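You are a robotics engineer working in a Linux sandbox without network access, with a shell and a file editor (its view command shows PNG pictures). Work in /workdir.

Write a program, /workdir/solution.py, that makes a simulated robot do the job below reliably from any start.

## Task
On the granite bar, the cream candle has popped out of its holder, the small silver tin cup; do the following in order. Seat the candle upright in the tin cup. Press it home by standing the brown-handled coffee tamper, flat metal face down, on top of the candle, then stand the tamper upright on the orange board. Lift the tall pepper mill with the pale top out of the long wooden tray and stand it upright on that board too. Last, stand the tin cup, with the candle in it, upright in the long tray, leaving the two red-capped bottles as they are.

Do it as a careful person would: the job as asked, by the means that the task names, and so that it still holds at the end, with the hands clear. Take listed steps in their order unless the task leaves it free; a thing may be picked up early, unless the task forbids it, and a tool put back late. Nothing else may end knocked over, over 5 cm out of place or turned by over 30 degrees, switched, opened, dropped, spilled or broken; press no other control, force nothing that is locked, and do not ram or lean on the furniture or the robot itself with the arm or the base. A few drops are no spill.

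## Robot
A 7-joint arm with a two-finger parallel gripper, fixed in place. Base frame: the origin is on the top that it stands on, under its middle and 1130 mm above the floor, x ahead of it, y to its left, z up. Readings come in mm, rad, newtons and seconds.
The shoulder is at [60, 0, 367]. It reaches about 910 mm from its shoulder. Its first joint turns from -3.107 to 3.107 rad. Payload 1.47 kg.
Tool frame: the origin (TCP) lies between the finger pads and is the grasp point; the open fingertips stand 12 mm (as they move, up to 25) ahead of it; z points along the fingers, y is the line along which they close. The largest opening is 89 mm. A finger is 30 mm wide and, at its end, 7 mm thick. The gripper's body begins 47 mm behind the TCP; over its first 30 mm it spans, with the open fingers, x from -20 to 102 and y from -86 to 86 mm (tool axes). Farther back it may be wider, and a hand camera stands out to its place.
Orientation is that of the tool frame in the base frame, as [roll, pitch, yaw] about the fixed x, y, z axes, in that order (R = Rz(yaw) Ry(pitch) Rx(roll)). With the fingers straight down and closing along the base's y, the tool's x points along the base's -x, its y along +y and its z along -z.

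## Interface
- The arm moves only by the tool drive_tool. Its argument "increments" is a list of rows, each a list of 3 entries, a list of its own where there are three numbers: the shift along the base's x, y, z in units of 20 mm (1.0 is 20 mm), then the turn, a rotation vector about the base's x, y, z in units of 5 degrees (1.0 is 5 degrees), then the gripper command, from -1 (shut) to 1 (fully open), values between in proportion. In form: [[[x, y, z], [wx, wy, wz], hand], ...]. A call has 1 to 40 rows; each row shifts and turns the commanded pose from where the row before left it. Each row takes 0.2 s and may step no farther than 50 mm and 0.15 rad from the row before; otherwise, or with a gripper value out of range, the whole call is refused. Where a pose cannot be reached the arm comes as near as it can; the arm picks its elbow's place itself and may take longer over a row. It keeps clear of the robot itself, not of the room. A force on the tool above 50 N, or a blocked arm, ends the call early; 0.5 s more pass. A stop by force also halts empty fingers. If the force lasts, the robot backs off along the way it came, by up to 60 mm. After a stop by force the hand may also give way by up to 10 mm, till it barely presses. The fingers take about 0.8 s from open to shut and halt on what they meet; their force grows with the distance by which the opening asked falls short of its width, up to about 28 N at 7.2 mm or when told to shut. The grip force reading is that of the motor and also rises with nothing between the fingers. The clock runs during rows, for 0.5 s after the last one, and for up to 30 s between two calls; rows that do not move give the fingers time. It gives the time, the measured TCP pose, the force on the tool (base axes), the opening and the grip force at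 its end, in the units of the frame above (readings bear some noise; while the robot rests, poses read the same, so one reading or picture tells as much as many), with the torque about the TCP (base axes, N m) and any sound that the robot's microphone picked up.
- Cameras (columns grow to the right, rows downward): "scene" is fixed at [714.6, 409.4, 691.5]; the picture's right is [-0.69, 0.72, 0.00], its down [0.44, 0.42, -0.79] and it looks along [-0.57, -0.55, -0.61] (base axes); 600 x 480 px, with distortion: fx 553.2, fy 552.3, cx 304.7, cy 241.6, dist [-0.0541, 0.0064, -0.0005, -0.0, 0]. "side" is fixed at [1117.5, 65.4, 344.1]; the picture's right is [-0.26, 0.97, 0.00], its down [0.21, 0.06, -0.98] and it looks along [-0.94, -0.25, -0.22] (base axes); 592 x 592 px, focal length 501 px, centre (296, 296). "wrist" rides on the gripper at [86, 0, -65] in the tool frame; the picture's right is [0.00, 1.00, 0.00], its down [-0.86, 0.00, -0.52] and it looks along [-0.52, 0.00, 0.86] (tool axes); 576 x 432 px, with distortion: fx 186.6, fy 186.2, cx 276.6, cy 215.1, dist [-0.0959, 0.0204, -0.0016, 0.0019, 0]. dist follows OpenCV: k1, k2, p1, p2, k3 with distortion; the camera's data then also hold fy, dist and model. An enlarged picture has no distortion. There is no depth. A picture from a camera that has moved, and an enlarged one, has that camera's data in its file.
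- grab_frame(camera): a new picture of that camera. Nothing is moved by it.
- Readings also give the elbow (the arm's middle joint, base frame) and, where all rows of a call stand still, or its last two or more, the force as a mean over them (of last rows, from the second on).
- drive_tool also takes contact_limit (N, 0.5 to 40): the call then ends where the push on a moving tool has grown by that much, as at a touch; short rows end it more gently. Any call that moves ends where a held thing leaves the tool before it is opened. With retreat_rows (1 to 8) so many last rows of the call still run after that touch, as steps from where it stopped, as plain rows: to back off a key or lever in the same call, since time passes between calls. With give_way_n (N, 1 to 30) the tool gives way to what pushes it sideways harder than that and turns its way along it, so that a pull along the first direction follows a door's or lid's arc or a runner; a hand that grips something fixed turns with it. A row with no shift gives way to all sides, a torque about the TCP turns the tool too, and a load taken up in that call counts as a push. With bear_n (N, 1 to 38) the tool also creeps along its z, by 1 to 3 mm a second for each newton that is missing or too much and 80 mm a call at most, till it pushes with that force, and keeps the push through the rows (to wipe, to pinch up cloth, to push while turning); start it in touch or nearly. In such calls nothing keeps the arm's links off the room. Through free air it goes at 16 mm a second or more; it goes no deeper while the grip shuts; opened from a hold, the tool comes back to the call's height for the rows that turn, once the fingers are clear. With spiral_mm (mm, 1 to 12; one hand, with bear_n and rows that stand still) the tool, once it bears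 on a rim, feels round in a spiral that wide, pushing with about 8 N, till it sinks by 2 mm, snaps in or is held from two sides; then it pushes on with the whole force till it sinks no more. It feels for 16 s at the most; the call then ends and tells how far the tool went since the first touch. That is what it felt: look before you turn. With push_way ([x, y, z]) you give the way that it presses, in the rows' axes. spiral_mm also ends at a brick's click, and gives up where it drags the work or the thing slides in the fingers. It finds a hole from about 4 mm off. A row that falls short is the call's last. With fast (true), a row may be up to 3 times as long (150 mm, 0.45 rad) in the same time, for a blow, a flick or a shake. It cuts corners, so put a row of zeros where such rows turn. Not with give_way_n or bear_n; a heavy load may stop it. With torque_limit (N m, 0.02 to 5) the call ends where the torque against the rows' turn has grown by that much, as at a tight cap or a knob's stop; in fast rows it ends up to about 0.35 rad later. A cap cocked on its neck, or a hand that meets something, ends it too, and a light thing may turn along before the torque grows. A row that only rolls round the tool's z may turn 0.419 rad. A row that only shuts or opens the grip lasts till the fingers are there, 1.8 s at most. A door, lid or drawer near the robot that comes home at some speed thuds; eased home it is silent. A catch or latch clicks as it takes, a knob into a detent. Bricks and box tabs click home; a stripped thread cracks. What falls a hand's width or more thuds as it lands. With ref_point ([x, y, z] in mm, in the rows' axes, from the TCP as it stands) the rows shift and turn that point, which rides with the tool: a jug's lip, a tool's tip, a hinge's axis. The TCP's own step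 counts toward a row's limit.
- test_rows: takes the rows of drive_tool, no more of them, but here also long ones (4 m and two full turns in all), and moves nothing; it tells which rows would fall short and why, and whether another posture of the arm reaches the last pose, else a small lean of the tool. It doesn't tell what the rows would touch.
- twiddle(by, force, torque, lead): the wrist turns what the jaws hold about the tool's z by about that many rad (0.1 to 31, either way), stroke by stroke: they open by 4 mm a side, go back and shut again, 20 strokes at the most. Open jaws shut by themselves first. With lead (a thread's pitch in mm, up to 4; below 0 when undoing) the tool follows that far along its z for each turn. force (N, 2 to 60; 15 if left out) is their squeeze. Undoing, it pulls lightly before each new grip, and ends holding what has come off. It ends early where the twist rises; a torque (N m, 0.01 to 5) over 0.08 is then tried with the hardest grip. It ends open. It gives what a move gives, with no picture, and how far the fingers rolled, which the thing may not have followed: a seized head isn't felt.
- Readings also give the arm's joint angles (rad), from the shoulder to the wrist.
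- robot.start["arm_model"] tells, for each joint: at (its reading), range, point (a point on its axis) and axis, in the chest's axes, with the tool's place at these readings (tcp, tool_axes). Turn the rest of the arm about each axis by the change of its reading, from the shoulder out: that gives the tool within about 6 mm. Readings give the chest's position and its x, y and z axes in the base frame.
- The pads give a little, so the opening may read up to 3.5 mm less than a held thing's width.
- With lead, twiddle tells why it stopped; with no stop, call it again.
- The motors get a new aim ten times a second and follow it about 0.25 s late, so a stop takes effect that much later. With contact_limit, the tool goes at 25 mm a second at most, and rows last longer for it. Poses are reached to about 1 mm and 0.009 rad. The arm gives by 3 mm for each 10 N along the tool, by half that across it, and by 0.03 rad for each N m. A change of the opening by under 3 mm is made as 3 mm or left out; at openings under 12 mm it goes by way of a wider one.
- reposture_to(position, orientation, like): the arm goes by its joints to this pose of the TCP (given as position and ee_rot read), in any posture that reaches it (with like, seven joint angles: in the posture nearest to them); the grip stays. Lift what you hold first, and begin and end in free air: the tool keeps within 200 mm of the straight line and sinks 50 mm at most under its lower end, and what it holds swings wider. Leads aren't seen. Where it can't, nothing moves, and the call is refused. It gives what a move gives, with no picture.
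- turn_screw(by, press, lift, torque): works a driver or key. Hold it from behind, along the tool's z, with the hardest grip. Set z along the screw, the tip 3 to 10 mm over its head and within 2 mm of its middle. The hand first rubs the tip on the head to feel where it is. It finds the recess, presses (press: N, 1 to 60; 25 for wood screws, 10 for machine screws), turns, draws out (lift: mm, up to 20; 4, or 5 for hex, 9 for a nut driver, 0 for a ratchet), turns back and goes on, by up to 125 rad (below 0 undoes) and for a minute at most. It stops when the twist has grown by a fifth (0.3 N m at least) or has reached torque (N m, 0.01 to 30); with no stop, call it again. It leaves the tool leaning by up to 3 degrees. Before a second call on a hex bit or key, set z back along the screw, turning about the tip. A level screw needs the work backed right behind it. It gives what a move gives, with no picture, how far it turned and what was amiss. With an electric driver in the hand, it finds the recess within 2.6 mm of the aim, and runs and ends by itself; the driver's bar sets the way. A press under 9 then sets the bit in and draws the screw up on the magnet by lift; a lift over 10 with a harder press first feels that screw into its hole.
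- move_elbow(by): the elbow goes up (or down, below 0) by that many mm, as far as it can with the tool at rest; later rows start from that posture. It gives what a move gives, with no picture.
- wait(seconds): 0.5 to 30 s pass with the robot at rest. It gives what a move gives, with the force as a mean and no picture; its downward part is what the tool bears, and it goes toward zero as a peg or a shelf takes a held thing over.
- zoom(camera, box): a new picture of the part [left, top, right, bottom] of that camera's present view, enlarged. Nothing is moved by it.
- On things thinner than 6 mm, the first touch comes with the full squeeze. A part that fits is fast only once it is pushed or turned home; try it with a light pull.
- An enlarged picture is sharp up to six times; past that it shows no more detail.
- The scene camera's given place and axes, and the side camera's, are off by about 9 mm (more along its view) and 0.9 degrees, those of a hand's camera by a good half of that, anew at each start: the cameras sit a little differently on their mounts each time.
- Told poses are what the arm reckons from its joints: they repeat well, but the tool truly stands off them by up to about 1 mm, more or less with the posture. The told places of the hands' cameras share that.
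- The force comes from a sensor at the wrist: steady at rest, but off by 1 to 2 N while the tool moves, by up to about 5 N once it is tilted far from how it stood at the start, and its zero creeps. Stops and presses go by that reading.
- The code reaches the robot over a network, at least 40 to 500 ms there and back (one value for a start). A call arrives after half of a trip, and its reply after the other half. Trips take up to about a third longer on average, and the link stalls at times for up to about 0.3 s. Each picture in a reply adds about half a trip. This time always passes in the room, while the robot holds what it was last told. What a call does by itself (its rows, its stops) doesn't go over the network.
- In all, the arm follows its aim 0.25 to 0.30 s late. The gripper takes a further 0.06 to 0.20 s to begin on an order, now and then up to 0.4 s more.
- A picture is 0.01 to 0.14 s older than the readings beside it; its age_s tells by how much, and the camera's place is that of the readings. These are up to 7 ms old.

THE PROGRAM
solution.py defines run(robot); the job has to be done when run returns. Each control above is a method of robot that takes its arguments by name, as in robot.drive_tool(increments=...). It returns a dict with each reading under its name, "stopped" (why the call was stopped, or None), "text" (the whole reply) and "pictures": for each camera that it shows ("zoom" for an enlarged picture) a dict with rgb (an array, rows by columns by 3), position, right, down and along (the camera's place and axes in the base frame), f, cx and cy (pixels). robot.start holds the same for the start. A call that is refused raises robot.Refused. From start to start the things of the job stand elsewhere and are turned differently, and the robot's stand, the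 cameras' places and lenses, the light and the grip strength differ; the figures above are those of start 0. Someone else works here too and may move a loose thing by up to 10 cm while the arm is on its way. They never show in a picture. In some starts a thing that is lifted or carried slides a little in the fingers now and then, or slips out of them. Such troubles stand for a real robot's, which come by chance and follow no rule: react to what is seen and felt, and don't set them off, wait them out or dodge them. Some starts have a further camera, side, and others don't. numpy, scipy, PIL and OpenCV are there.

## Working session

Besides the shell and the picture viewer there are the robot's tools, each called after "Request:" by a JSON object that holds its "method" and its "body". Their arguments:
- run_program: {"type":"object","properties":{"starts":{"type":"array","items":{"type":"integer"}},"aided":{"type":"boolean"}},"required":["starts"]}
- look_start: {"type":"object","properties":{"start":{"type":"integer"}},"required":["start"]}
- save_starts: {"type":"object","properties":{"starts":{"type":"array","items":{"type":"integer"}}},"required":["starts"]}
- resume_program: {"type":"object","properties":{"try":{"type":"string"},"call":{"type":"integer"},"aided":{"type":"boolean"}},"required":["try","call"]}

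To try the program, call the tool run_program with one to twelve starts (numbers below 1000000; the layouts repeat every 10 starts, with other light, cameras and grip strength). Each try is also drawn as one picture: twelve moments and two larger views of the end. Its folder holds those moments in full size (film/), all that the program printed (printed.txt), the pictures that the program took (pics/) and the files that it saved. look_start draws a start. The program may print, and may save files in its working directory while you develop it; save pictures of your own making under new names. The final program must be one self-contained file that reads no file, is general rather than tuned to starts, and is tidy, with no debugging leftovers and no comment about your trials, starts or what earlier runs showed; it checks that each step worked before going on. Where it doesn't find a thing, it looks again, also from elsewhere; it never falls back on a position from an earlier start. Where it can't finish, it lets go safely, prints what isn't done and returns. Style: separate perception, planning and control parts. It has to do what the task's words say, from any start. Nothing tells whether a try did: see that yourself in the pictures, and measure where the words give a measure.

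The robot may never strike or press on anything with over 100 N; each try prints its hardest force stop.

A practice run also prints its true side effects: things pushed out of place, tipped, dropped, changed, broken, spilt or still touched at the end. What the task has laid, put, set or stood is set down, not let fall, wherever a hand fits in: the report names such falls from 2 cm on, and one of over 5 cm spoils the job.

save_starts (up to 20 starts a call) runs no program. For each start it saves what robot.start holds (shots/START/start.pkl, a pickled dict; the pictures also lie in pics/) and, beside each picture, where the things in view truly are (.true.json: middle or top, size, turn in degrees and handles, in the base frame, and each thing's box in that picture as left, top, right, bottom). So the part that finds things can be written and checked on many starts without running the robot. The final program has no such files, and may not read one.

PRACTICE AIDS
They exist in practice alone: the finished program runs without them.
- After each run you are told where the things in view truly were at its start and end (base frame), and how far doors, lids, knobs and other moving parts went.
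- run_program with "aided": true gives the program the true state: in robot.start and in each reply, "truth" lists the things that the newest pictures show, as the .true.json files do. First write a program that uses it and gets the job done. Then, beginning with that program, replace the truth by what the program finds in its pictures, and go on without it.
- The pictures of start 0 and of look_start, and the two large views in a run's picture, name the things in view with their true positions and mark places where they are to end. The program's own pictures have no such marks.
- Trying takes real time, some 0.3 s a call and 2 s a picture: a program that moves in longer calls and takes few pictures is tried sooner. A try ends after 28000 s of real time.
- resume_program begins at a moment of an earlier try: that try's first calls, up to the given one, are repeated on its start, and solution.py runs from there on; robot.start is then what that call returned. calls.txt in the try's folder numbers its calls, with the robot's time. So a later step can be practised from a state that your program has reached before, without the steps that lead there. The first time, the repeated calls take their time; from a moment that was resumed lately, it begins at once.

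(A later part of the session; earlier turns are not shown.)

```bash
        cost = self._crowding(shape, points, [shape, *riders]) + np.linalg.norm((points - near[:3])[:, :2], axis=1)
        return points[cost.argmin()]
EOF
sed -i '/balls = np.vstack(\[finger_balls(opening)\[::2\]/,+1d' src/d_planning.py
cat > src/e_control.py <<'EOF'


# ====================================================================== control

class Arm:
    """Drives the hand through stances and keeps track of what it was last told."""
    ROW_TIME, ROW_SHIFT, ROW_TURN, MAX_ROWS = 0.2, 20.0, np.radians(5), 40

    def __init__(self, robot):
        self.robot = robot
        self.grip = 1.0
        self._read(robot.start)
        self.aim = self.stance.copy()

    def _read(self, reply):
        position, axes = np.array(reply["position"]), Rotation.from_euler("xyz", reply["ee_rot"]).as_matrix()
        self.stance = np.r_[position, 0, roll_and_lean(axes[2])]
        turn = axes @ tool_axes(self.stance).T
        roughly = bearing(position) - reply["joint angles"][6]
        self.stance[3] = roughly + wrap(np.arctan2(turn[1, 0], turn[0, 0]) - roughly)
        self.opening, self.elbow = reply["grip_width"], np.array(reply["elbow"])
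        self.force = np.array(reply.get("mean force", reply["ft_force"]))
        return reply

    def _rows(self, stances):
        stances = np.vstack([self.aim, stances])
        axes = tool_axes(stances)
        turns = Rotation.from_matrix(axes[1:] @ np.swapaxes(axes[:-1], 1, 2)).as_rotvec() / self.ROW_TURN
        shifts = np.diff(stances[:, :3], axis=0) / self.ROW_SHIFT
        return [[shift.tolist(), turn.tolist(), self.grip] for shift, turn in zip(shifts, turns)]

    def _paced(self, way, speed):
        """One stance for each row along a way, with a gentle start and stop."""
        way, step = np.vstack([self.aim, way]), speed * self.ROW_TIME
        changes = np.diff(way, axis=0)
        rows = np.maximum(np.linalg.norm(changes[:, :3], axis=1) / step,
                          np.abs(changes[:, 3:]).sum(1) / min(0.13, step / 150))
        along = np.r_[0, np.cumsum(rows + 1e-6)]
        paces = np.r_[0.5, np.ones(int(along[-1])), 0.6, 0.25]
        stops = np.cumsum(paces) / paces.sum() * along[-1]
        return np.column_stack([np.interp(stops, along, column) for column in way.T])

    def _drive(self, way, speed, **options):
        """Follow a way; gives the reason if it was cut short."""
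        stances = self._paced(way, speed)
        for part in np.array_split(stances, -(-len(stances) // self.MAX_ROWS)):
            reply = self._read(self.robot.drive_tool(increments=self._rows(part), **options))
            missed = np.abs(self.stance - part[-1])
            if reply["stopped"] or missed[:3].max() > 5 or missed[3:].max() > 0.08:
                self.aim = self.stance.copy()
                return reply["stopped"] or "the arm fell short of its aim"
            self.aim = part[-1] + 0.2 * (self.stance - part[-1])
        return None

    def reaches(self, way):
        return "would fall short" not in self.robot.test_rows(increments=self._rows(way))

    def move(self, way, speed=180.0, **options):
        trouble = self._drive(way, speed, **options)
        if trouble:
            raise Setback(trouble)

    def touch(self, stance, speed, force):
        """Move toward a stance until something is met; tells whether it was."""
        trouble = self._drive([stance], speed, contact_limit=force)
        if trouble and "force" not in trouble:
            raise Setback(trouble)
        return bool(trouble)

    def _stay(self, rows, **options):
        return self._read(self.robot.drive_tool(increments=[[[0, 0, 0], [0, 0, 0], self.grip]] * rows, **options))

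    def bear_down(self, force, **options):
        """Push straight down with this force for a moment; gives the force that was reached."""
        self._stay(8, bear_n=force, push_way=[0, 0, -1], **options)
        self.aim = self.stance.copy()
        return self.force[2]

    def set_opening(self, opening):
        self.grip = float(np.clip(2 * opening / FULL_OPENING - 1, -1, 1))
        self._stay(1)

    def rest(self, seconds):
        self._read(self.robot.wait(seconds=seconds))

    def raise_elbow(self):
        """Keep the elbow over the shoulder, away from what stands beside the robot."""
        aside = np.cross(level(bearing(self.stance)), self.elbow - SHOULDER)[2]
        if abs(aside) > 90:
            self._read(self.robot.move_elbow(by=150))
            self.aim = self.stance.copy()


class Handler:
    """Picks things up, carries them and sets them down, watching each stage."""
    LEG = 140.0

    def __init__(self, arm, eyes, planner, scene):
        self.arm, self.eyes, self.planner, self.scene = arm, eyes, planner, scene
        self.load, self.riders = None, []

    def rise(self):
        """Draw the empty hand back and up to travel height."""
        if self.arm.aim[2] < TRAVEL_HEIGHT - 5:
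            ways = [[back, raised(back)] for back in (backed(self.arm.aim, d) for d in (STANDOFF, 35, 0))]
            costs = [self.planner.cramp(np.linspace(*way, 5), self.arm.opening, ()).sum() if self.scene.bar else 0
                     for way in ways]
            self.arm.move(ways[int(np.argmin(costs))], speed=140)

    def travel(self, stance):
        self.rise()
        self.arm.raise_elbow()
        self.arm.move(arc(self.arm.aim, raised(stance)) + [stance])

    def pick(self, shape, goal):
        """Grip a thing in a way that lets it be stood on the goal."""
        self.riders = [CANDLE] if shape is CUP and self.scene.candle_in_cup() else []
        self.rise()
        for stance in self.planner.grasps(shape, goal, self.riders)[:25]:
            way = way_in(stance)
            if self.arm.reaches(arc(self.arm.aim, way[0]) + way[1:]):
                break
        else:
            raise Setback(f"the {shape.name} cannot be reached")
        self.travel(way[0])
        self.arm.set_opening(hold_for(shape, self.scene.poses[shape]).opening)
        self.eyes.check_scene(self.eyes.look())
        self.arm.move(way[1:3], speed=140)
        view = self.eyes.look()
        self.eyes.check_scene(view, without=[shape])
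        self.eyes.measure(shape, view)
        self.grip(shape)

    def grip(self, shape):
        """From just before a thing, close in on it and shut the fingers."""
        pose = self.scene.poses[shape]
        hold = hold_for(shape, pose)
        self.arm.move([grasp_stance(shape, pose, self.arm.aim[3:])] if np.linalg.norm(
            self.arm.aim[:3] - shape.point(pose, hold.height)) < 40 else way_in(
            grasp_stance(shape, pose, self.arm.aim[3:]))[2:], speed=25, contact_limit=6)
        self.arm.set_opening(0)
        if abs(self.arm.opening - hold.width) > 8:
            self.arm.set_opening(hold.opening)
            raise Setback(f"the fingers did not shut on the {shape.name}")
        self.load = Load(shape, pose, self.arm.opening)
        self.load.reseat(self.arm.stance, pose)
        self.load.seat[[1, 4]] = 0
        self.load.seat[3:] = unit(self.load.seat[3:])

    def _note_load(self):
        pose = self.scene.poses[self.load.shape] = self.load.pose(self.arm.stance)
        if self.riders:
            self.scene.poses[CANDLE] = seated_candle(pose)

    def _watch_load(self):
        """Look at the load; gives the view and how far the load has slid since the last look."""
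        if self.arm.opening < self.load.opening - 20:
            raise Setback(f"the {self.load.shape.name} slipped out of the fingers")
        self._note_load()
        view, before = self.eyes.look(), self.load.seat
        self.load.reseat(self.arm.stance, self.eyes.measure_load(self.load, view))
        self.load.opening = self.arm.opening
        self._note_load()
        return view, np.linalg.norm((self.load.seat - before)[:3])

    def carry(self, goal, watchful=True):
        """Bring the load to just over the goal, a leg at a time."""
        heading, slid = self._placing_heading(goal), 0.0
        for _ in range(16):
            way = self.planner.carry_way(self.load, self.arm.aim, standing_stance(self.load, goal, heading), self.riders)
            lengths = np.cumsum(np.linalg.norm(np.diff([self.arm.aim] + way, axis=0) * [1, 1, 1, 60, 220, 220], axis=1))
            if lengths[-1] < 3:
                return
            count = max(1, np.searchsorted(lengths, lengths[-1] / np.ceil(lengths[-1] / self.LEG) + 1))
            for straight in self._straights(way[:count]):
                self.arm.move(straight, speed=70)
            view, slide = self._watch_load()
            slid += slide
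            if watchful:
                if slid > 8:
                    raise Setback(f"the {self.load.shape.name} slid in the fingers")
                self.eyes.check_scene(view, without=[self.load.shape, *self.riders])
            if count == len(way) and slide < 1:
                return
        raise Setback(f"the {self.load.shape.name} did not get to its place")

    def _straights(self, way):
        """A way cut where it goes straight up or down, so that no such corner is rounded."""
        steep = np.abs(np.diff(np.array([self.arm.aim] + way)[:, 2])) > 8
        return np.split(np.array(way), np.flatnonzero(steep[1:] | steep[:-1]) + 1)

    def _placing_heading(self, goal):
        for stance in self.planner.placings(self.load, goal, self.arm.aim[3], self.riders)[:12]:
            over = [raised(s, s[2] + 60) for s in (self.arm.aim, stance)]
            if self.arm.reaches(over[:1] + arc(*over) + way_in(stance)[::-1]):
                return stance[3]
        raise Setback(f"the place for the {self.load.shape.name} cannot be reached")

    def lower(self, goal):
        """Lower the load straight down until it stands; gives how far over the goal it came to rest."""
        down = self.arm.aim.copy()
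        down[2] += goal[2] - self.load.shape.lowest(self.load.pose(down)) - 8
        if not self.arm.touch(down, speed=10, force=4):
            raise Setback(f"nothing was felt under the {self.load.shape.name}")
        self._note_load()
        return self.load.shape.lowest(self.scene.poses[self.load.shape]) - goal[2]

    def let_go(self):
        self._note_load()
        self.arm.set_opening(self.arm.opening + (10 if self.load.shape is CUP else 20))
        self.load = None

    def step_back(self):
        """Draw the open fingers off what they stood down, and look at it."""
        self.arm.move([backed(self.arm.aim, STANDOFF + 10)], speed=70)
        return self.eyes.look()

    def clear_hand(self):
        """After a setback: stand what is still held on a free place, and take the hand out of the way."""
        if self.load and self.arm.opening > 15:
            goal = self.planner.free_spot(self.load.shape, self.load.pose(self.arm.stance), self.riders)
            try:
                self._watch_load()
                self.carry(goal, watchful=False)
            except Setback as setback:
                print(f"Setting the {self.load.shape.name} down where it is: {setback}")
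            if self.arm.opening > 15:
                self.lower(goal * [1, 1, 0])
                self.let_go()
        self.load = None
        self.rise()
EOF
cat > src/f_job.py <<'EOF'


# ====================================================================== the job

class Job:
    """Does the first step that the scene shows to be open, over and over, till none is left."""
    MAX_SETBACKS = 14
    PRESS_FORCE = 18.0

    def __init__(self, robot):
        self.robot = robot
        self.scene, self.arm = Scene(), Arm(robot)
        self.eyes, self.planner = Eyes(robot, self.arm, self.scene), Planner(self.scene)
        self.hand = Handler(self.arm, self.eyes, self.planner, self.scene)
        self.pressed = False

    def view_from(self, x, y, heading=0.0, height=TRAVEL_HEIGHT):
        self.hand.travel(np.array([x, y, height, heading, 0, 0]))
        return self.eyes.look()

    def first_look(self):
        """Map the bar in a sweep along it, and calibrate the camera with two low views over the board."""
        views = [self.view_from(300, y, heading) for y, heading in ((-290, -0.5), (-90, 0.0), (110, 0.5))]
        self.eyes.map_bar(views)
        self.scene.bar.find_fixtures(views, self.scene.bodies())
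        far = [y for y in range(200, 420, 20) if self.scene.bar.room(np.linspace([300, 110], [300, y])).min() > 170]
        self.stations = [-490, -290, -90, 110] + far[-1:]
        views += [self.view_from(300, y) for y in far[-1:] + [-490]]
        self.eyes.map_bar(views)
        self.find_things(views)
        self.scene.bar.find_fixtures(views, self.scene.bodies())
        middle = self.scene.poses[BOARD]
        for twist in (-1.5, 1.5):
            stances = np.array([[*middle[:2], z, bearing(middle) + twist, 0, 0] for z in (170, 230, TRAVEL_HEIGHT)])
            stance = stances[np.argmax(self.planner.cramp(stances, FULL_OPENING, ()) < 3)]
            views.append(self.view_from(*stance[:2], stance[3], stance[2]))
        self.eyes.map_bar(views)
        self.find_things(views)
        self.scene.bar.find_fixtures(views, self.scene.bodies())
        dlog("mount", self.eyes.mount[:3], np.degrees(self.eyes.mount[3:]))  #DEV
        self.mapped = True

    mapped = False

    def find_things(self, views):
        """Find all things afresh; for one that doesn't show, look again from elsewhere."""
        extra = [(x, y, heading) for x, heading in ((380, 0.9), (240, -0.9)) for y in self.stations]
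        self.scene.poses.clear()
        for shape in (BOARD, TRAY, *BOTTLES, MILL, CUP, CANDLE, TAMPER):
            while not self.eyes.find(shape, views, may_have_fallen=self.mapped and shape in HOLDS):
                if not extra:
                    raise Setback(f"the {shape.name} is nowhere to be seen")
                views.append(self.view_from(*extra.pop(0)))
            dlog("   err", terr(shape, self.scene.poses[shape]))  #DEV

    def look_round(self):
        self.hand.rise()
        self.arm.set_opening(FULL_OPENING)
        if not self.mapped:
            self.first_look()
        else:
            self.find_things([self.view_from(300, y) for y in sorted(self.stations, reverse=bool(self.arm.aim[1] > -150))])

    def transfer(self, shape, goal):
        """Bring a thing down on the goal, still held; gives how far over the goal it rests."""
        self.hand.pick(shape, goal)
        self.hand.carry(goal)
        return self.hand.lower(goal)

    def stand(self, shape, goal):
        if self.transfer(shape, goal) > 8:
            raise Setback(f"something is in the way under the {shape.name}")
        self.hand.let_go()
        self.eyes.measure(shape, self.hand.step_back())

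    def inspect(self, shape):
        """Measure a thing from close by."""
        pose = self.scene.poses[shape]
        stances = np.array([[*pose[:2], z, bearing(pose) + twist, 0, 0]
                            for z in (150, 220, TRAVEL_HEIGHT) for twist in np.arange(-8, 9) / 4])
        self.hand.travel(stances[np.argmin(self.planner.cramp(stances, self.arm.opening, ()) + stances[:, 2] / 20)])
        view = self.eyes.look()
        self.eyes.measure(shape, view)
        return view

    def seat_candle(self):
        self.inspect(CUP)
        floor = CUP.point(self.scene.poses[CUP], CUP_FLOOR)
        if self.transfer(CANDLE, floor) > 4:
            self.arm.bear_down(8, spiral_mm=3)
        self.hand.let_go()
        view = self.hand.step_back()
        self.eyes.measure(CANDLE, view)
        self.eyes.measure(CUP, view)

    def press_candle(self):
        if abs(self.transfer(TAMPER, CANDLE.point(self.scene.poses[CANDLE], CANDLE.height))) > 8:
            raise Setback("the tamper did not come down on the candle")
        rest = self.arm.aim.copy()
        force = self.arm.bear_down(self.PRESS_FORCE)
        self.hand.let_go()
        self.arm.rest(2.0)
        self.pressed = force > self.PRESS_FORCE / 2
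        self.eyes.measure(TAMPER, self.hand.step_back())
        self.arm.rest(1.0)
        goal = self.planner.board_spot(TAMPER)
        self.hand.grip(TAMPER)
        self.hand.carry(goal)
        self.hand.lower(goal)
        self.hand.let_go()
        self.eyes.measure(TAMPER, self.hand.step_back())

    def open_steps(self):
        """What is still to do, in order, as (words, action)."""
        scene = self.scene
        self.pressed = self.pressed and scene.candle_in_cup()
        steps = [(not has_fallen(scene.poses[shape]), f"stand the {shape.name} up again",
                  lambda shape=shape: self.stand(shape, self.planner.free_spot(shape, scene.poses[shape])))
                 for shape in (CANDLE, CUP, TAMPER, MILL)]
        steps += [
            (scene.candle_in_cup(), "seat the candle in the cup", self.seat_candle),
            (self.pressed, "press the candle home with the tamper", self.press_candle),
            (scene.stands_on(TAMPER, BOARD), "stand the tamper on the board",
             lambda: self.stand(TAMPER, self.planner.board_spot(TAMPER))),
            (scene.stands_on(MILL, BOARD), "stand the pepper mill on the board",
             lambda: self.stand(MILL, self.planner.board_spot(MILL))),
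            (scene.stands_on(CUP, TRAY), "stand the cup in the tray", lambda: self.stand(CUP, self.planner.tray_spot()))]
        return [(words, action) for done, words, action in steps if not done]

    def run(self):
        setbacks, fresh, known = 0, False, False
        steps = [("everything", None)]
        for _ in range(40):
            try:
                if not known:
                    self.hand.clear_hand()
                    self.look_round()
                    fresh = known = True
                steps = self.open_steps()
                if not steps and fresh:
                    print("The job is done.")
                    return
                fresh, known = False, bool(steps)
                if steps:
                    dlog("=== STEP", steps[0][0])  #DEV
                    steps[0][1]()
            except (Setback, self.robot.Refused) as setback:
                print(f"Setback: {str(setback)[:70]}")
                dlog("=== SETBACK", setback)  #DEV
                known, setbacks = False, setbacks + 1
                if setbacks > 5:
                    break
        print("Not done: " + "; ".join(words for words, _ in steps))


def run(robot):
    Job(robot).run()
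EOF
cat >> src/dev.py <<'EOF'
_TN = {'candle': 'candle', 'tin cup': 'tin cup', 'tamper': 'tamper', 'pepper mill': 'pepper pot', 'orange board': 'orange board', 'long tray': 'wooden tray'}
def terr(shape, pose):
    t = SPY.truth.get(_TN.get(shape.name))
    return '' if not t else 'ERR %s' % np.round(pose[:3] - t['centre'], 1)
np.set_printoptions(suppress=True, linewidth=200)
EOF
cat > build.sh <<'EOF'
#!/bin/bash
cd /workdir
if [ "$1" = final ]; then cat src/[a-f]_*.py | grep -v '#DEV' > solution.py
else cat src/[a-f]_*.py src/dev.py $1 > solution.py; fi
python3 -m py_compile solution.py
EOF
chmod +x build.sh; ./build.sh
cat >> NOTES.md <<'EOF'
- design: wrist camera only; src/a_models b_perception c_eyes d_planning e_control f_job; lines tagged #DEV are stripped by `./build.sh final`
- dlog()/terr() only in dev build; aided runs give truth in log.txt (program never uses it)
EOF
```

```text
(no output)
```

Request:
{"method": "run_program", "body": {"starts": [9], "aided": true}}

```text
start 9: the program ran to its end; ended at 953 s after 245 calls; force stops 0; side effects: none; picture: runs/006_start9/film.png
truly, at the start (base frame, mm): candle middle [417.0, -36.0, 35.0], turned -32.0 degrees; tin cup middle [273.0, -3.0, 25.0], turned -9.0 degrees; tamper middle [400.0, 431.0, 43.0], turned 30.0 degrees; orange board middle [284.0, 197.0, 2.0], turned 111.0 degrees; pepper pot middle [271.0, -250.0, 136.0], turned 90.0 degrees; wooden tray middle [270.0, -330.0, 31.0], turned 90.0 degrees; microwave power dial middle [398.0, 471.0, 212.0], turned to 180.0 degrees (shut 0.0, open 180.0); microwave timer dial middle [398.0, 471.0, 106.0], turned to -0.0 degrees (shut 0.0, open 300.0); microwave door middle [159.0, 498.0, 154.0], turned to 0.0 degrees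 (shut 0.0, open 100.0); dark plate middle [125.0, 640.0, 303.0], turned 90.0 degrees
truly, at the end (base frame, mm): candle middle [273.0, -3.0, 39.0], turned -32.0 degrees; tin cup middle [273.0, -3.0, 25.0], turned -9.0 degrees; tamper middle [273.0, -3.0, 117.0], turned 45.0 degrees; orange board middle [284.0, 197.0, 2.0], turned 111.0 degrees; pepper pot middle [271.0, -250.0, 136.0], turned 90.0 degrees; wooden tray middle [270.0, -330.0, 31.0], turned 90.0 degrees; microwave power dial middle [398.0, 471.0, 212.0], turned to 180.0 degrees (shut 0.0, open 180.0); microwave door middle [159.0, 498.0, 154.0], turned to 0.0 degrees (shut 0.0, open 100.0); microwave timer dial middle [398.0, 471.0, 106.0], turned to -0.0 degrees (shut 0.0, open 300.0); rice packet middle [173.0, 640.0, 384.0], turned 0.0 degrees; dark plate middle [125.0, 640.0, 303.0], turned 90.0 degrees; salt packet middle [90.0, 640.0, 384.0], turned 0.0 degrees; tea box middle [365.0, 650.0, 375.0], turned 10.0 degrees
truly, parts that move: microwave power dial turns from 0 (shut) to 180 (open) degrees: 180 at the start, 180 to 180 on the way, 180 at the end; microwave timer dial turns from 0 (shut) to 300 (open) degrees: -0 at the start, -0 to -0 on the way, -0 at the end; microwave door turns from 0 (shut) to 100 (open) degrees: 0 at the start, 0 to 0 on the way, 0 at the end; bottle cooler right lid slides from 0 (shut) to 470 (open) mm: 0 at the start, 0 to 0 on the way, 0 at the end; bottle cooler left lid slides from 0 (shut) to 470 (open) mm: 460 at the start, 460 to 460 on the way, 460 at the end; microwave turntable turns from 0 (shut) to 90 (open) degrees: 0 at the start, 0 to 0 on the way, 0 at the end
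Setback: the arm fell short of its aim
Setback: the tin cup is nowhere to be seen
Setback: the tin cup is nowhere to be seen
Setback: the tin cup is nowhere to be seen
Setback: the tin cup is nowhere to be seen
Setback: the tin cup is nowhere to be seen
Not done: press the candle home with the tamper; stand the tamper on the board; stand the pepper mill on the board; stand the cup in the tray
```

```bash
cd /workdir && wc -l src/*.py && cat build.sh && cat src/a_models.py
```

```text
  325 src/a_models.py
  309 src/b_perception.py
  164 src/c_eyes.py
  231 src/d_planning.py
   53 src/dev.py
  231 src/e_control.py
  157 src/f_job.py
 1470 total
#!/bin/bash
cd /workdir
if [ "$1" = final ]; then cat src/[a-f]_*.py | grep -v '#DEV' > solution.py
else cat src/[a-f]_*.py src/dev.py $1 > solution.py; fi
python3 -m py_compile solution.py
"""Seat a candle in its tin cup, tamp it home, and tidy tamper, pepper mill and cup away.

The parts, in order: models of the things and the hand, perception, planning,
control, and the job itself. Lengths are in mm, angles in rad, forces in N.
A pose of a thing is six numbers: its middle and the unit vector of its axis
(for board and tray, of the long side).
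"""
import itertools
from dataclasses import dataclass

import cv2
import numpy as np
from scipy import ndimage
from scipy.optimize import least_squares
from scipy.spatial.transform import Rotation

UP = np.array([0.0, 0.0, 1.0])


class Setback(Exception):
    """A step did not go as planned; the scene has to be looked at afresh."""


def unit(v):
    return v / np.maximum(np.linalg.norm(v, axis=-1, keepdims=True), 1e-9)


def wrap(angle):
    return (angle + np.pi) % (2 * np.pi) - np.pi


def level(angle):
    """Level unit vectors with these headings."""
    return np.stack([np.cos(angle), np.sin(angle), np.zeros_like(angle)], -1)


def swing(start, end):
    """The smallest rotation that takes one unit vector to another."""
    normal = np.cross(start, end)
    return Rotation.from_rotvec(unit(normal) * np.arctan2(np.linalg.norm(normal), start @ end)).as_matrix()


def tilt(pose):
    return np.arccos(np.clip(pose[5], -1, 1))


def lattice(low, high, step):
    """A grid of points on the bar's plane."""
    x, y = np.meshgrid(np.arange(low[0], high[0], step), np.arange(low[1], high[1], step), indexing="ij")
    return np.dstack([x, y, np.zeros_like(x)]).astype(float)


def solid_distance(*excesses):
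    """Signed distance to a solid, from how far a point lies beyond each pair of its faces."""
    excess = np.stack(excesses)
    return np.linalg.norm(np.maximum(excess, 0), axis=0) + np.minimum(excess.max(0), 0)


def climb(score, mean, spread, rounds, batch=96):
    """Cross-entropy search for the argument with the highest score; gives both."""
    random = np.random.default_rng(0)
    covariance = np.eye(len(mean)) * np.square(spread)
    best = mean
    for _ in range(rounds):
        tries = random.multivariate_normal(mean, covariance, batch)
        tries[:2] = best, mean
        scores = score(tries)
        elite = tries[np.argsort(-scores)[:batch // 8]]
        covariance = 0.25 * covariance + 0.75 * (elite - mean).T @ (elite - mean) / len(elite)
        best, mean = elite[0], elite.mean(0)
    return best, scores.max()


# ======================================================================= models

class Round:
    """A turned thing.

    profile: (radius, height, how plainly that ring shows as a crease), up the outside.
    tints: (radius, height, colour) of rings within it that show in that colour.
    """

    def __init__(self, name, profile, tints=(), hollow=False):
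        self.name, self.hollow = name, hollow
        self.radii, heights, self.creases = np.array(profile, float).T
        self.height, self.radius = heights.max(), self.radii.max()
        self.levels = heights - self.height / 2
        self.size = np.hypot(self.radius, self.height / 2)
        self.tints = [(r, z - self.height / 2, colour) for r, z, colour in tints]
        sides = unit(np.c_[np.diff(self.levels), -np.diff(self.radii)])
        self.normals = np.vstack([[0, -1], sides, [0, 1]])
        self.outer = len(profile) - hollow

    def standing(self, foot):
        return np.concatenate([foot + UP * self.height / 2, np.broadcast_to(UP, np.shape(foot))], -1)

    def lying(self, places, headings):
        """Poses of rest on the side: on the foot's rim and the ring that touches down next."""
        upper = self.levels > 0
        foot = np.argmax(np.where(self.levels < -self.height / 4, self.radii, 0))
        slope = np.arctan(np.max((self.radii[upper] - self.radii[foot]) / (self.levels[upper] - self.levels[foot])))
        rise = self.radii[foot] * np.cos(slope) - self.levels[foot] * np.sin(slope)
        return np.c_[places + UP * rise, level(headings) * np.cos(slope) + UP * np.sin(slope)]

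    def point(self, pose, height):
        """The point of the axis at this height over the foot."""
        return pose[..., :3] + pose[..., 3:] * (height - self.height / 2)

    def lowest(self, pose):
        upright = pose[..., 5:]
        return pose[..., 2] + (self.levels * upright - self.radii * np.sqrt(np.maximum(1 - upright ** 2, 0))).min(-1)

    def highest(self, pose):
        return -self.lowest(-pose)

    def balls(self, pose):
        """Balls (x, y, z, radius) along the axis that together cover the thing, seen from above."""
        levels = np.linspace(-1, 1, 3 + int(self.height // 100)) * (self.height / 2 - 10)
        return np.c_[pose[:3] + np.outer(levels, pose[3:]), np.full(len(levels), self.radius)]

    def level_distance(self, pose, points):
        balls = self.balls(pose)
        return np.linalg.norm(points[..., None, :2] - balls[:, :2], axis=-1).min(-1) - self.radius

    def distance(self, pose, points):
        offset = points - pose[:3]
        along = offset @ pose[3:]
        across = np.sqrt(np.maximum(np.square(offset).sum(-1) - along ** 2, 0))
        radius = np.interp(along, self.levels[:self.outer], self.radii[:self.outer])
        return solid_distance(across - radius, np.abs(along) - self.height / 2)

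    @staticmethod
    def _frames(poses, eye):
        """Frames on the axis with x toward the eye, and the eye's x and z in them."""
        axis, sight = poses[:, 3:], eye - poses[:, :3] + 1e-3
        over = (sight * axis).sum(1, keepdims=True)
        aside = sight - over * axis
        frames = np.stack([unit(aside), np.cross(axis, unit(aside)), axis], 1)
        return frames, np.linalg.norm(aside, axis=1, keepdims=True), over

    def patches(self, poses, eye):
        frames = self._frames(poses, eye)[0]
        ring = level(np.arange(4) * np.pi / 2)
        return [(poses[:, None, :3] + (ring * r + UP * z) @ frames, colour) for r, z, colour in self.tints]

    def outline(self, poses, eye):
        """Points of the edges that show from the eye, steps along the edges, and weights."""
        frames, aside, over = self._frames(poses, eye)
        pieces = [self._ring(k, aside, over) for k in range(self.outer)]
        pieces += [self._flank(k, side, aside, over) for k in range(self.outer - 1) for side in (-1, 1)
                   if self.levels[k + 1] - self.levels[k] > 6]
        points, steps, weights = (np.concatenate(part, 1) for part in zip(*pieces))
        x, y, z = np.moveaxis(points, -1, 0)
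        for radius, height in zip(self.radii[:self.outer], self.levels):
            share = (height - z) / (over - z + 1e-6)
            behind = (x + share * (aside - x)) ** 2 + (y - share * y) ** 2 < (radius - 0.5) ** 2
            weights = weights * ~(behind & (share > 0) & (share < 1))
        return poses[:, None, :3] + points @ frames, steps @ frames, weights

    def _ring(self, k, aside, over, count=28):
        around = level((np.arange(count) + k * 0.4) * 2 * np.pi / count)
        radius, height = self.radii[k], self.levels[k]
        below, above = (n[0] * (aside * around[:, 0] - radius) + n[1] * (over - height) > 0
                        for n in self.normals[k:k + 2])
        weights = (below ^ above) + (below & above) * self.creases[k]
        shape = weights.shape + (3,)
        return (np.broadcast_to(around * radius + UP * height, shape),
                np.broadcast_to(np.cross(UP, around) * radius * 2 * np.pi / count, shape), weights)

    def _flank(self, k, side, aside, over):
        widening, rise = self.radii[k + 1] - self.radii[k], self.levels[k + 1] - self.levels[k]
        count = int(np.clip(rise // 6, 1, 12))
        share = ((np.arange(count) + 0.5) / count)[:, None]
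        cosine = (self.radii[k] + widening / rise * (over - self.levels[k])) / aside
        around = level(side * np.arccos(np.clip(cosine, -1, 1)))
        points = around * (self.radii[k] + share * widening) + UP * (self.levels[k] + share * rise)
        return (points, np.broadcast_to((around * widening + UP * rise) / count, points.shape),
                np.broadcast_to(np.abs(cosine) < 1, points.shape[:2]))

    def facets(self, pose):
        lengths = np.r_[0, np.cumsum(np.ceil(np.hypot(np.diff(self.radii), np.diff(self.levels)) / 25))]
        stations = np.arange(lengths[-1] + 1)
        radii, levels = (np.interp(stations, lengths, v)[:, None, None] for v in (self.radii, self.levels))
        net = pose[:3] + (level(np.linspace(0, 2 * np.pi, 17)) * radii + UP * levels) @ swing(UP, pose[3:]).T
        return np.stack([net[:-1, :-1], net[:-1, 1:], net[1:, 1:], net[1:, :-1]], 2).reshape(-1, 4, 3)


class Oblong:
    """A level box; with a wall it is open at the top. tints: (inset from the top's edge, colour)."""

    def __init__(self, name, size, tints=(), wall=None, floor=None):
        self.name, self.tints, self.wall = name, tints, wall
        self.half = np.array(size) / 2
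        self.height, self.size = size[2], np.linalg.norm(self.half)
        self.floor = self.height if floor is None else floor

    @staticmethod
    def frame(pose):
        axis = pose[..., 3:]
        return np.stack([axis, np.cross(UP, axis), np.broadcast_to(UP, axis.shape)], -2)

    def _border(self, inset, spacing):
        """Points round the top, and the steps from one to the next."""
        corners = np.array([[1, 1, 1], [-1, 1, 1], [-1, -1, 1], [1, -1, 1]]) * (self.half - [inset, inset, 0])
        points, steps = [], []
        for start, end in zip(corners, np.roll(corners, -1, 0)):
            count = int(np.ceil(np.linalg.norm(end - start) / spacing))
            points += [start + (end - start) * (k + 0.5) / count for k in range(count)]
            steps += [(end - start) / count] * count
        return np.array(points), np.array(steps)

    def floor_height(self, pose):
        return pose[2] - self.height / 2 + self.floor

    def inset(self, pose, points):
        """How far points lie within the outline, seen from above."""
        return (self.half - np.abs((points - pose[:3]) @ self.frame(pose).T))[..., :2].min(-1)

    def highest(self, pose):
        return pose[2] + self.height / 2

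    def level_distance(self, pose, points):
        excess = np.abs((points - pose[:3]) @ self.frame(pose).T) - self.half
        across = solid_distance(excess[..., 0], excess[..., 1])
        return np.maximum(across, -across - self.wall) if self.wall else across

    def distance(self, pose, points):
        return solid_distance(self.level_distance(pose, points), np.abs(points[..., 2] - pose[2]) - self.half[2])

    def patches(self, poses, _eye):
        return [(poses[:, None, :3] + self._border(inset, 75)[0] @ self.frame(poses), colour)
                for inset, colour in self.tints]

    def outline(self, poses, _eye):
        borders = [self._border(inset, 12) for inset in ([0, self.wall] if self.wall else [0])]
        points, steps = (np.vstack(part) @ self.frame(poses) for part in zip(*borders))
        return poses[:, None, :3] + points, steps, np.ones(points.shape[:2])

    def facets(self, pose):
        points, steps = self._border(0, 40)
        start, end, drop = points - steps / 2, points + steps / 2, UP * self.height
        quads = [np.stack([start, end, end - drop, start - drop], 1)]
        if not self.wall:
            quads.append(np.stack([start, end, end * UP, start * UP], 1))
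        return pose[:3] + np.vstack(quads) @ self.frame(pose)


CANDLE = Round("candle", [(21.8, 0, 0), (21.8, 68.5, 0.5), (20.4, 70, 0)],
               [(13, 20, "cream"), (13, 62, "cream")])
CUP = Round("tin cup", [(24.8, 0, 0), (34.6, 50.2, 1), (32.6, 50.6, 0.7), (22.8, 4, 0)],
            [(14, 15, "metal"), (20, 42, "metal")], hollow=True)
TAMPER = Round("tamper", [(27.6, 0, 0), (28.3, 12, 0.7), (26.3, 14, 0.7), (14, 14.1, 1), (12.5, 42, 0),
                          (19.8, 72, 0), (16.4, 85, 0.3)],
               [(7, 45, "brown"), (11, 76, "brown")])
MILL = Round("pepper mill", [(31, 0, 0), (31, 168, 1), (32, 195, 0), (27, 228, 0), (30, 238, 0), (24, 247, 0)],
             [(18, 50, "dark"), (18, 190, "pale"), (18, 238, "pale")])
BOTTLES = [Round("bottle", [(34, 0, 0), (34, 140, 0), (16, 198, 1), (16.5, 218, 1), (17, 235, 0)],
                 [(9, 230, "red")]) for _ in range(2)]
BOARD = Oblong("orange board", (300, 190, 4), [(10, "orange"), (40, "orange")])
TRAY = Oblong("long tray", (300, 110, 55), [(4, "brown"), (30, "dark")], wall=8, floor=9)
MAT_THICKNESS = 3.5
CUP_FLOOR = 4.0
WICK = 9.0

ROBOT_PARTS = [
    (Oblong("stand", (272, 345, 100)), np.array([1.0, 43.5, 50, 1, 0, 0])),
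    (Round("column", [(62, 0, 0), (62, 330, 0)]), np.array([60.0, 0, 265, 0, 0, 1])),
]
SHOULDER = np.array([60.0, 0.0, 367.0])
FULL_OPENING = 88.8


def fingertip(opening):
    """How far the fingertips stand ahead of the TCP; they swing forward as they shut."""
    return np.sqrt(55.0 ** 2 - (opening / 2 - 8.9) ** 2) - 30.0


def finger_balls(opening):
    """The fingers and their links as balls (x, y, z, radius) in the tool frame."""
    pad, tip = opening / 2, fingertip(opening)
    one = [(x, pad + 4, tip - back, 4) for x in (-11, 0, 11) for back in (4, 15, 26, 37)]
    one += [(0, pad + 8, tip - 15, 8), (0, pad + 9, tip - 30, 9), (0, pad + 16, tip - 48, 14),
            (0, pad + 27, tip - 62, 10), (0, 42 + 0.39 * opening, -70, 10)]
    return np.vstack([one, np.multiply(one, [1, -1, 1, 1])])


PALM_BALLS = np.array([(x, y, -55, 8) for x in (-12, 12) for y in range(-42, 43, 14)], float)
BODY_BALLS = np.array([
    (0, -30, -72, 22), (0, 0, -72, 22), (0, 30, -72, 22), (0, -22, -102, 29), (0, 22, -102, 29),
    (0, -8, -135, 38), (0, 8, -135, 38), (0, 0, -175, 42), (0, -44, -172, 12), (0, 0, -220, 48), (0, 0, -265, 50),
    (-38, 0, -101, 28), (91, 0, -82, 20), (64, 0, -104, 10)], float)

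FINGERS_DOWN = np.diag([1.0, -1.0, -1.0])


def tool_axes(stance):
    """A stance of the hand is the TCP, the heading of the camera's side, and the roll and lean from straight down."""
    flat = np.reshape(stance, (-1, 6))
    turn = Rotation.from_rotvec(flat[:, 3:4] * UP) * Rotation.from_rotvec(np.c_[flat[:, 4:], np.zeros(len(flat))])
    return (turn.as_matrix() @ FINGERS_DOWN).reshape(np.shape(stance)[:-1] + (3, 3))


def roll_and_lean(upward):
    """The roll and lean at which this direction of the tool frame points up."""
    return Rotation.from_matrix(swing(FINGERS_DOWN @ upward, UP)).as_rotvec()[:2]


def bearing(points):
    return np.arctan2(points[..., 1] - SHOULDER[1], points[..., 0] - SHOULDER[0])


@dataclass
class Load:
    """A thing in the fingers, with its pose in the tool frame and the opening that it leaves."""
    shape: Round
    seat: np.ndarray
    opening: float

    def pose(self, stance):
        axes = tool_axes(stance)
        return np.concatenate([stance[..., :3] + axes @ self.seat[:3], axes @ self.seat[3:]], -1)

    def reseat(self, stance, pose):
        axes = tool_axes(stance)
        self.seat = np.r_[(pose[:3] - stance[:3]) @ axes, pose[3:] @ axes]
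```

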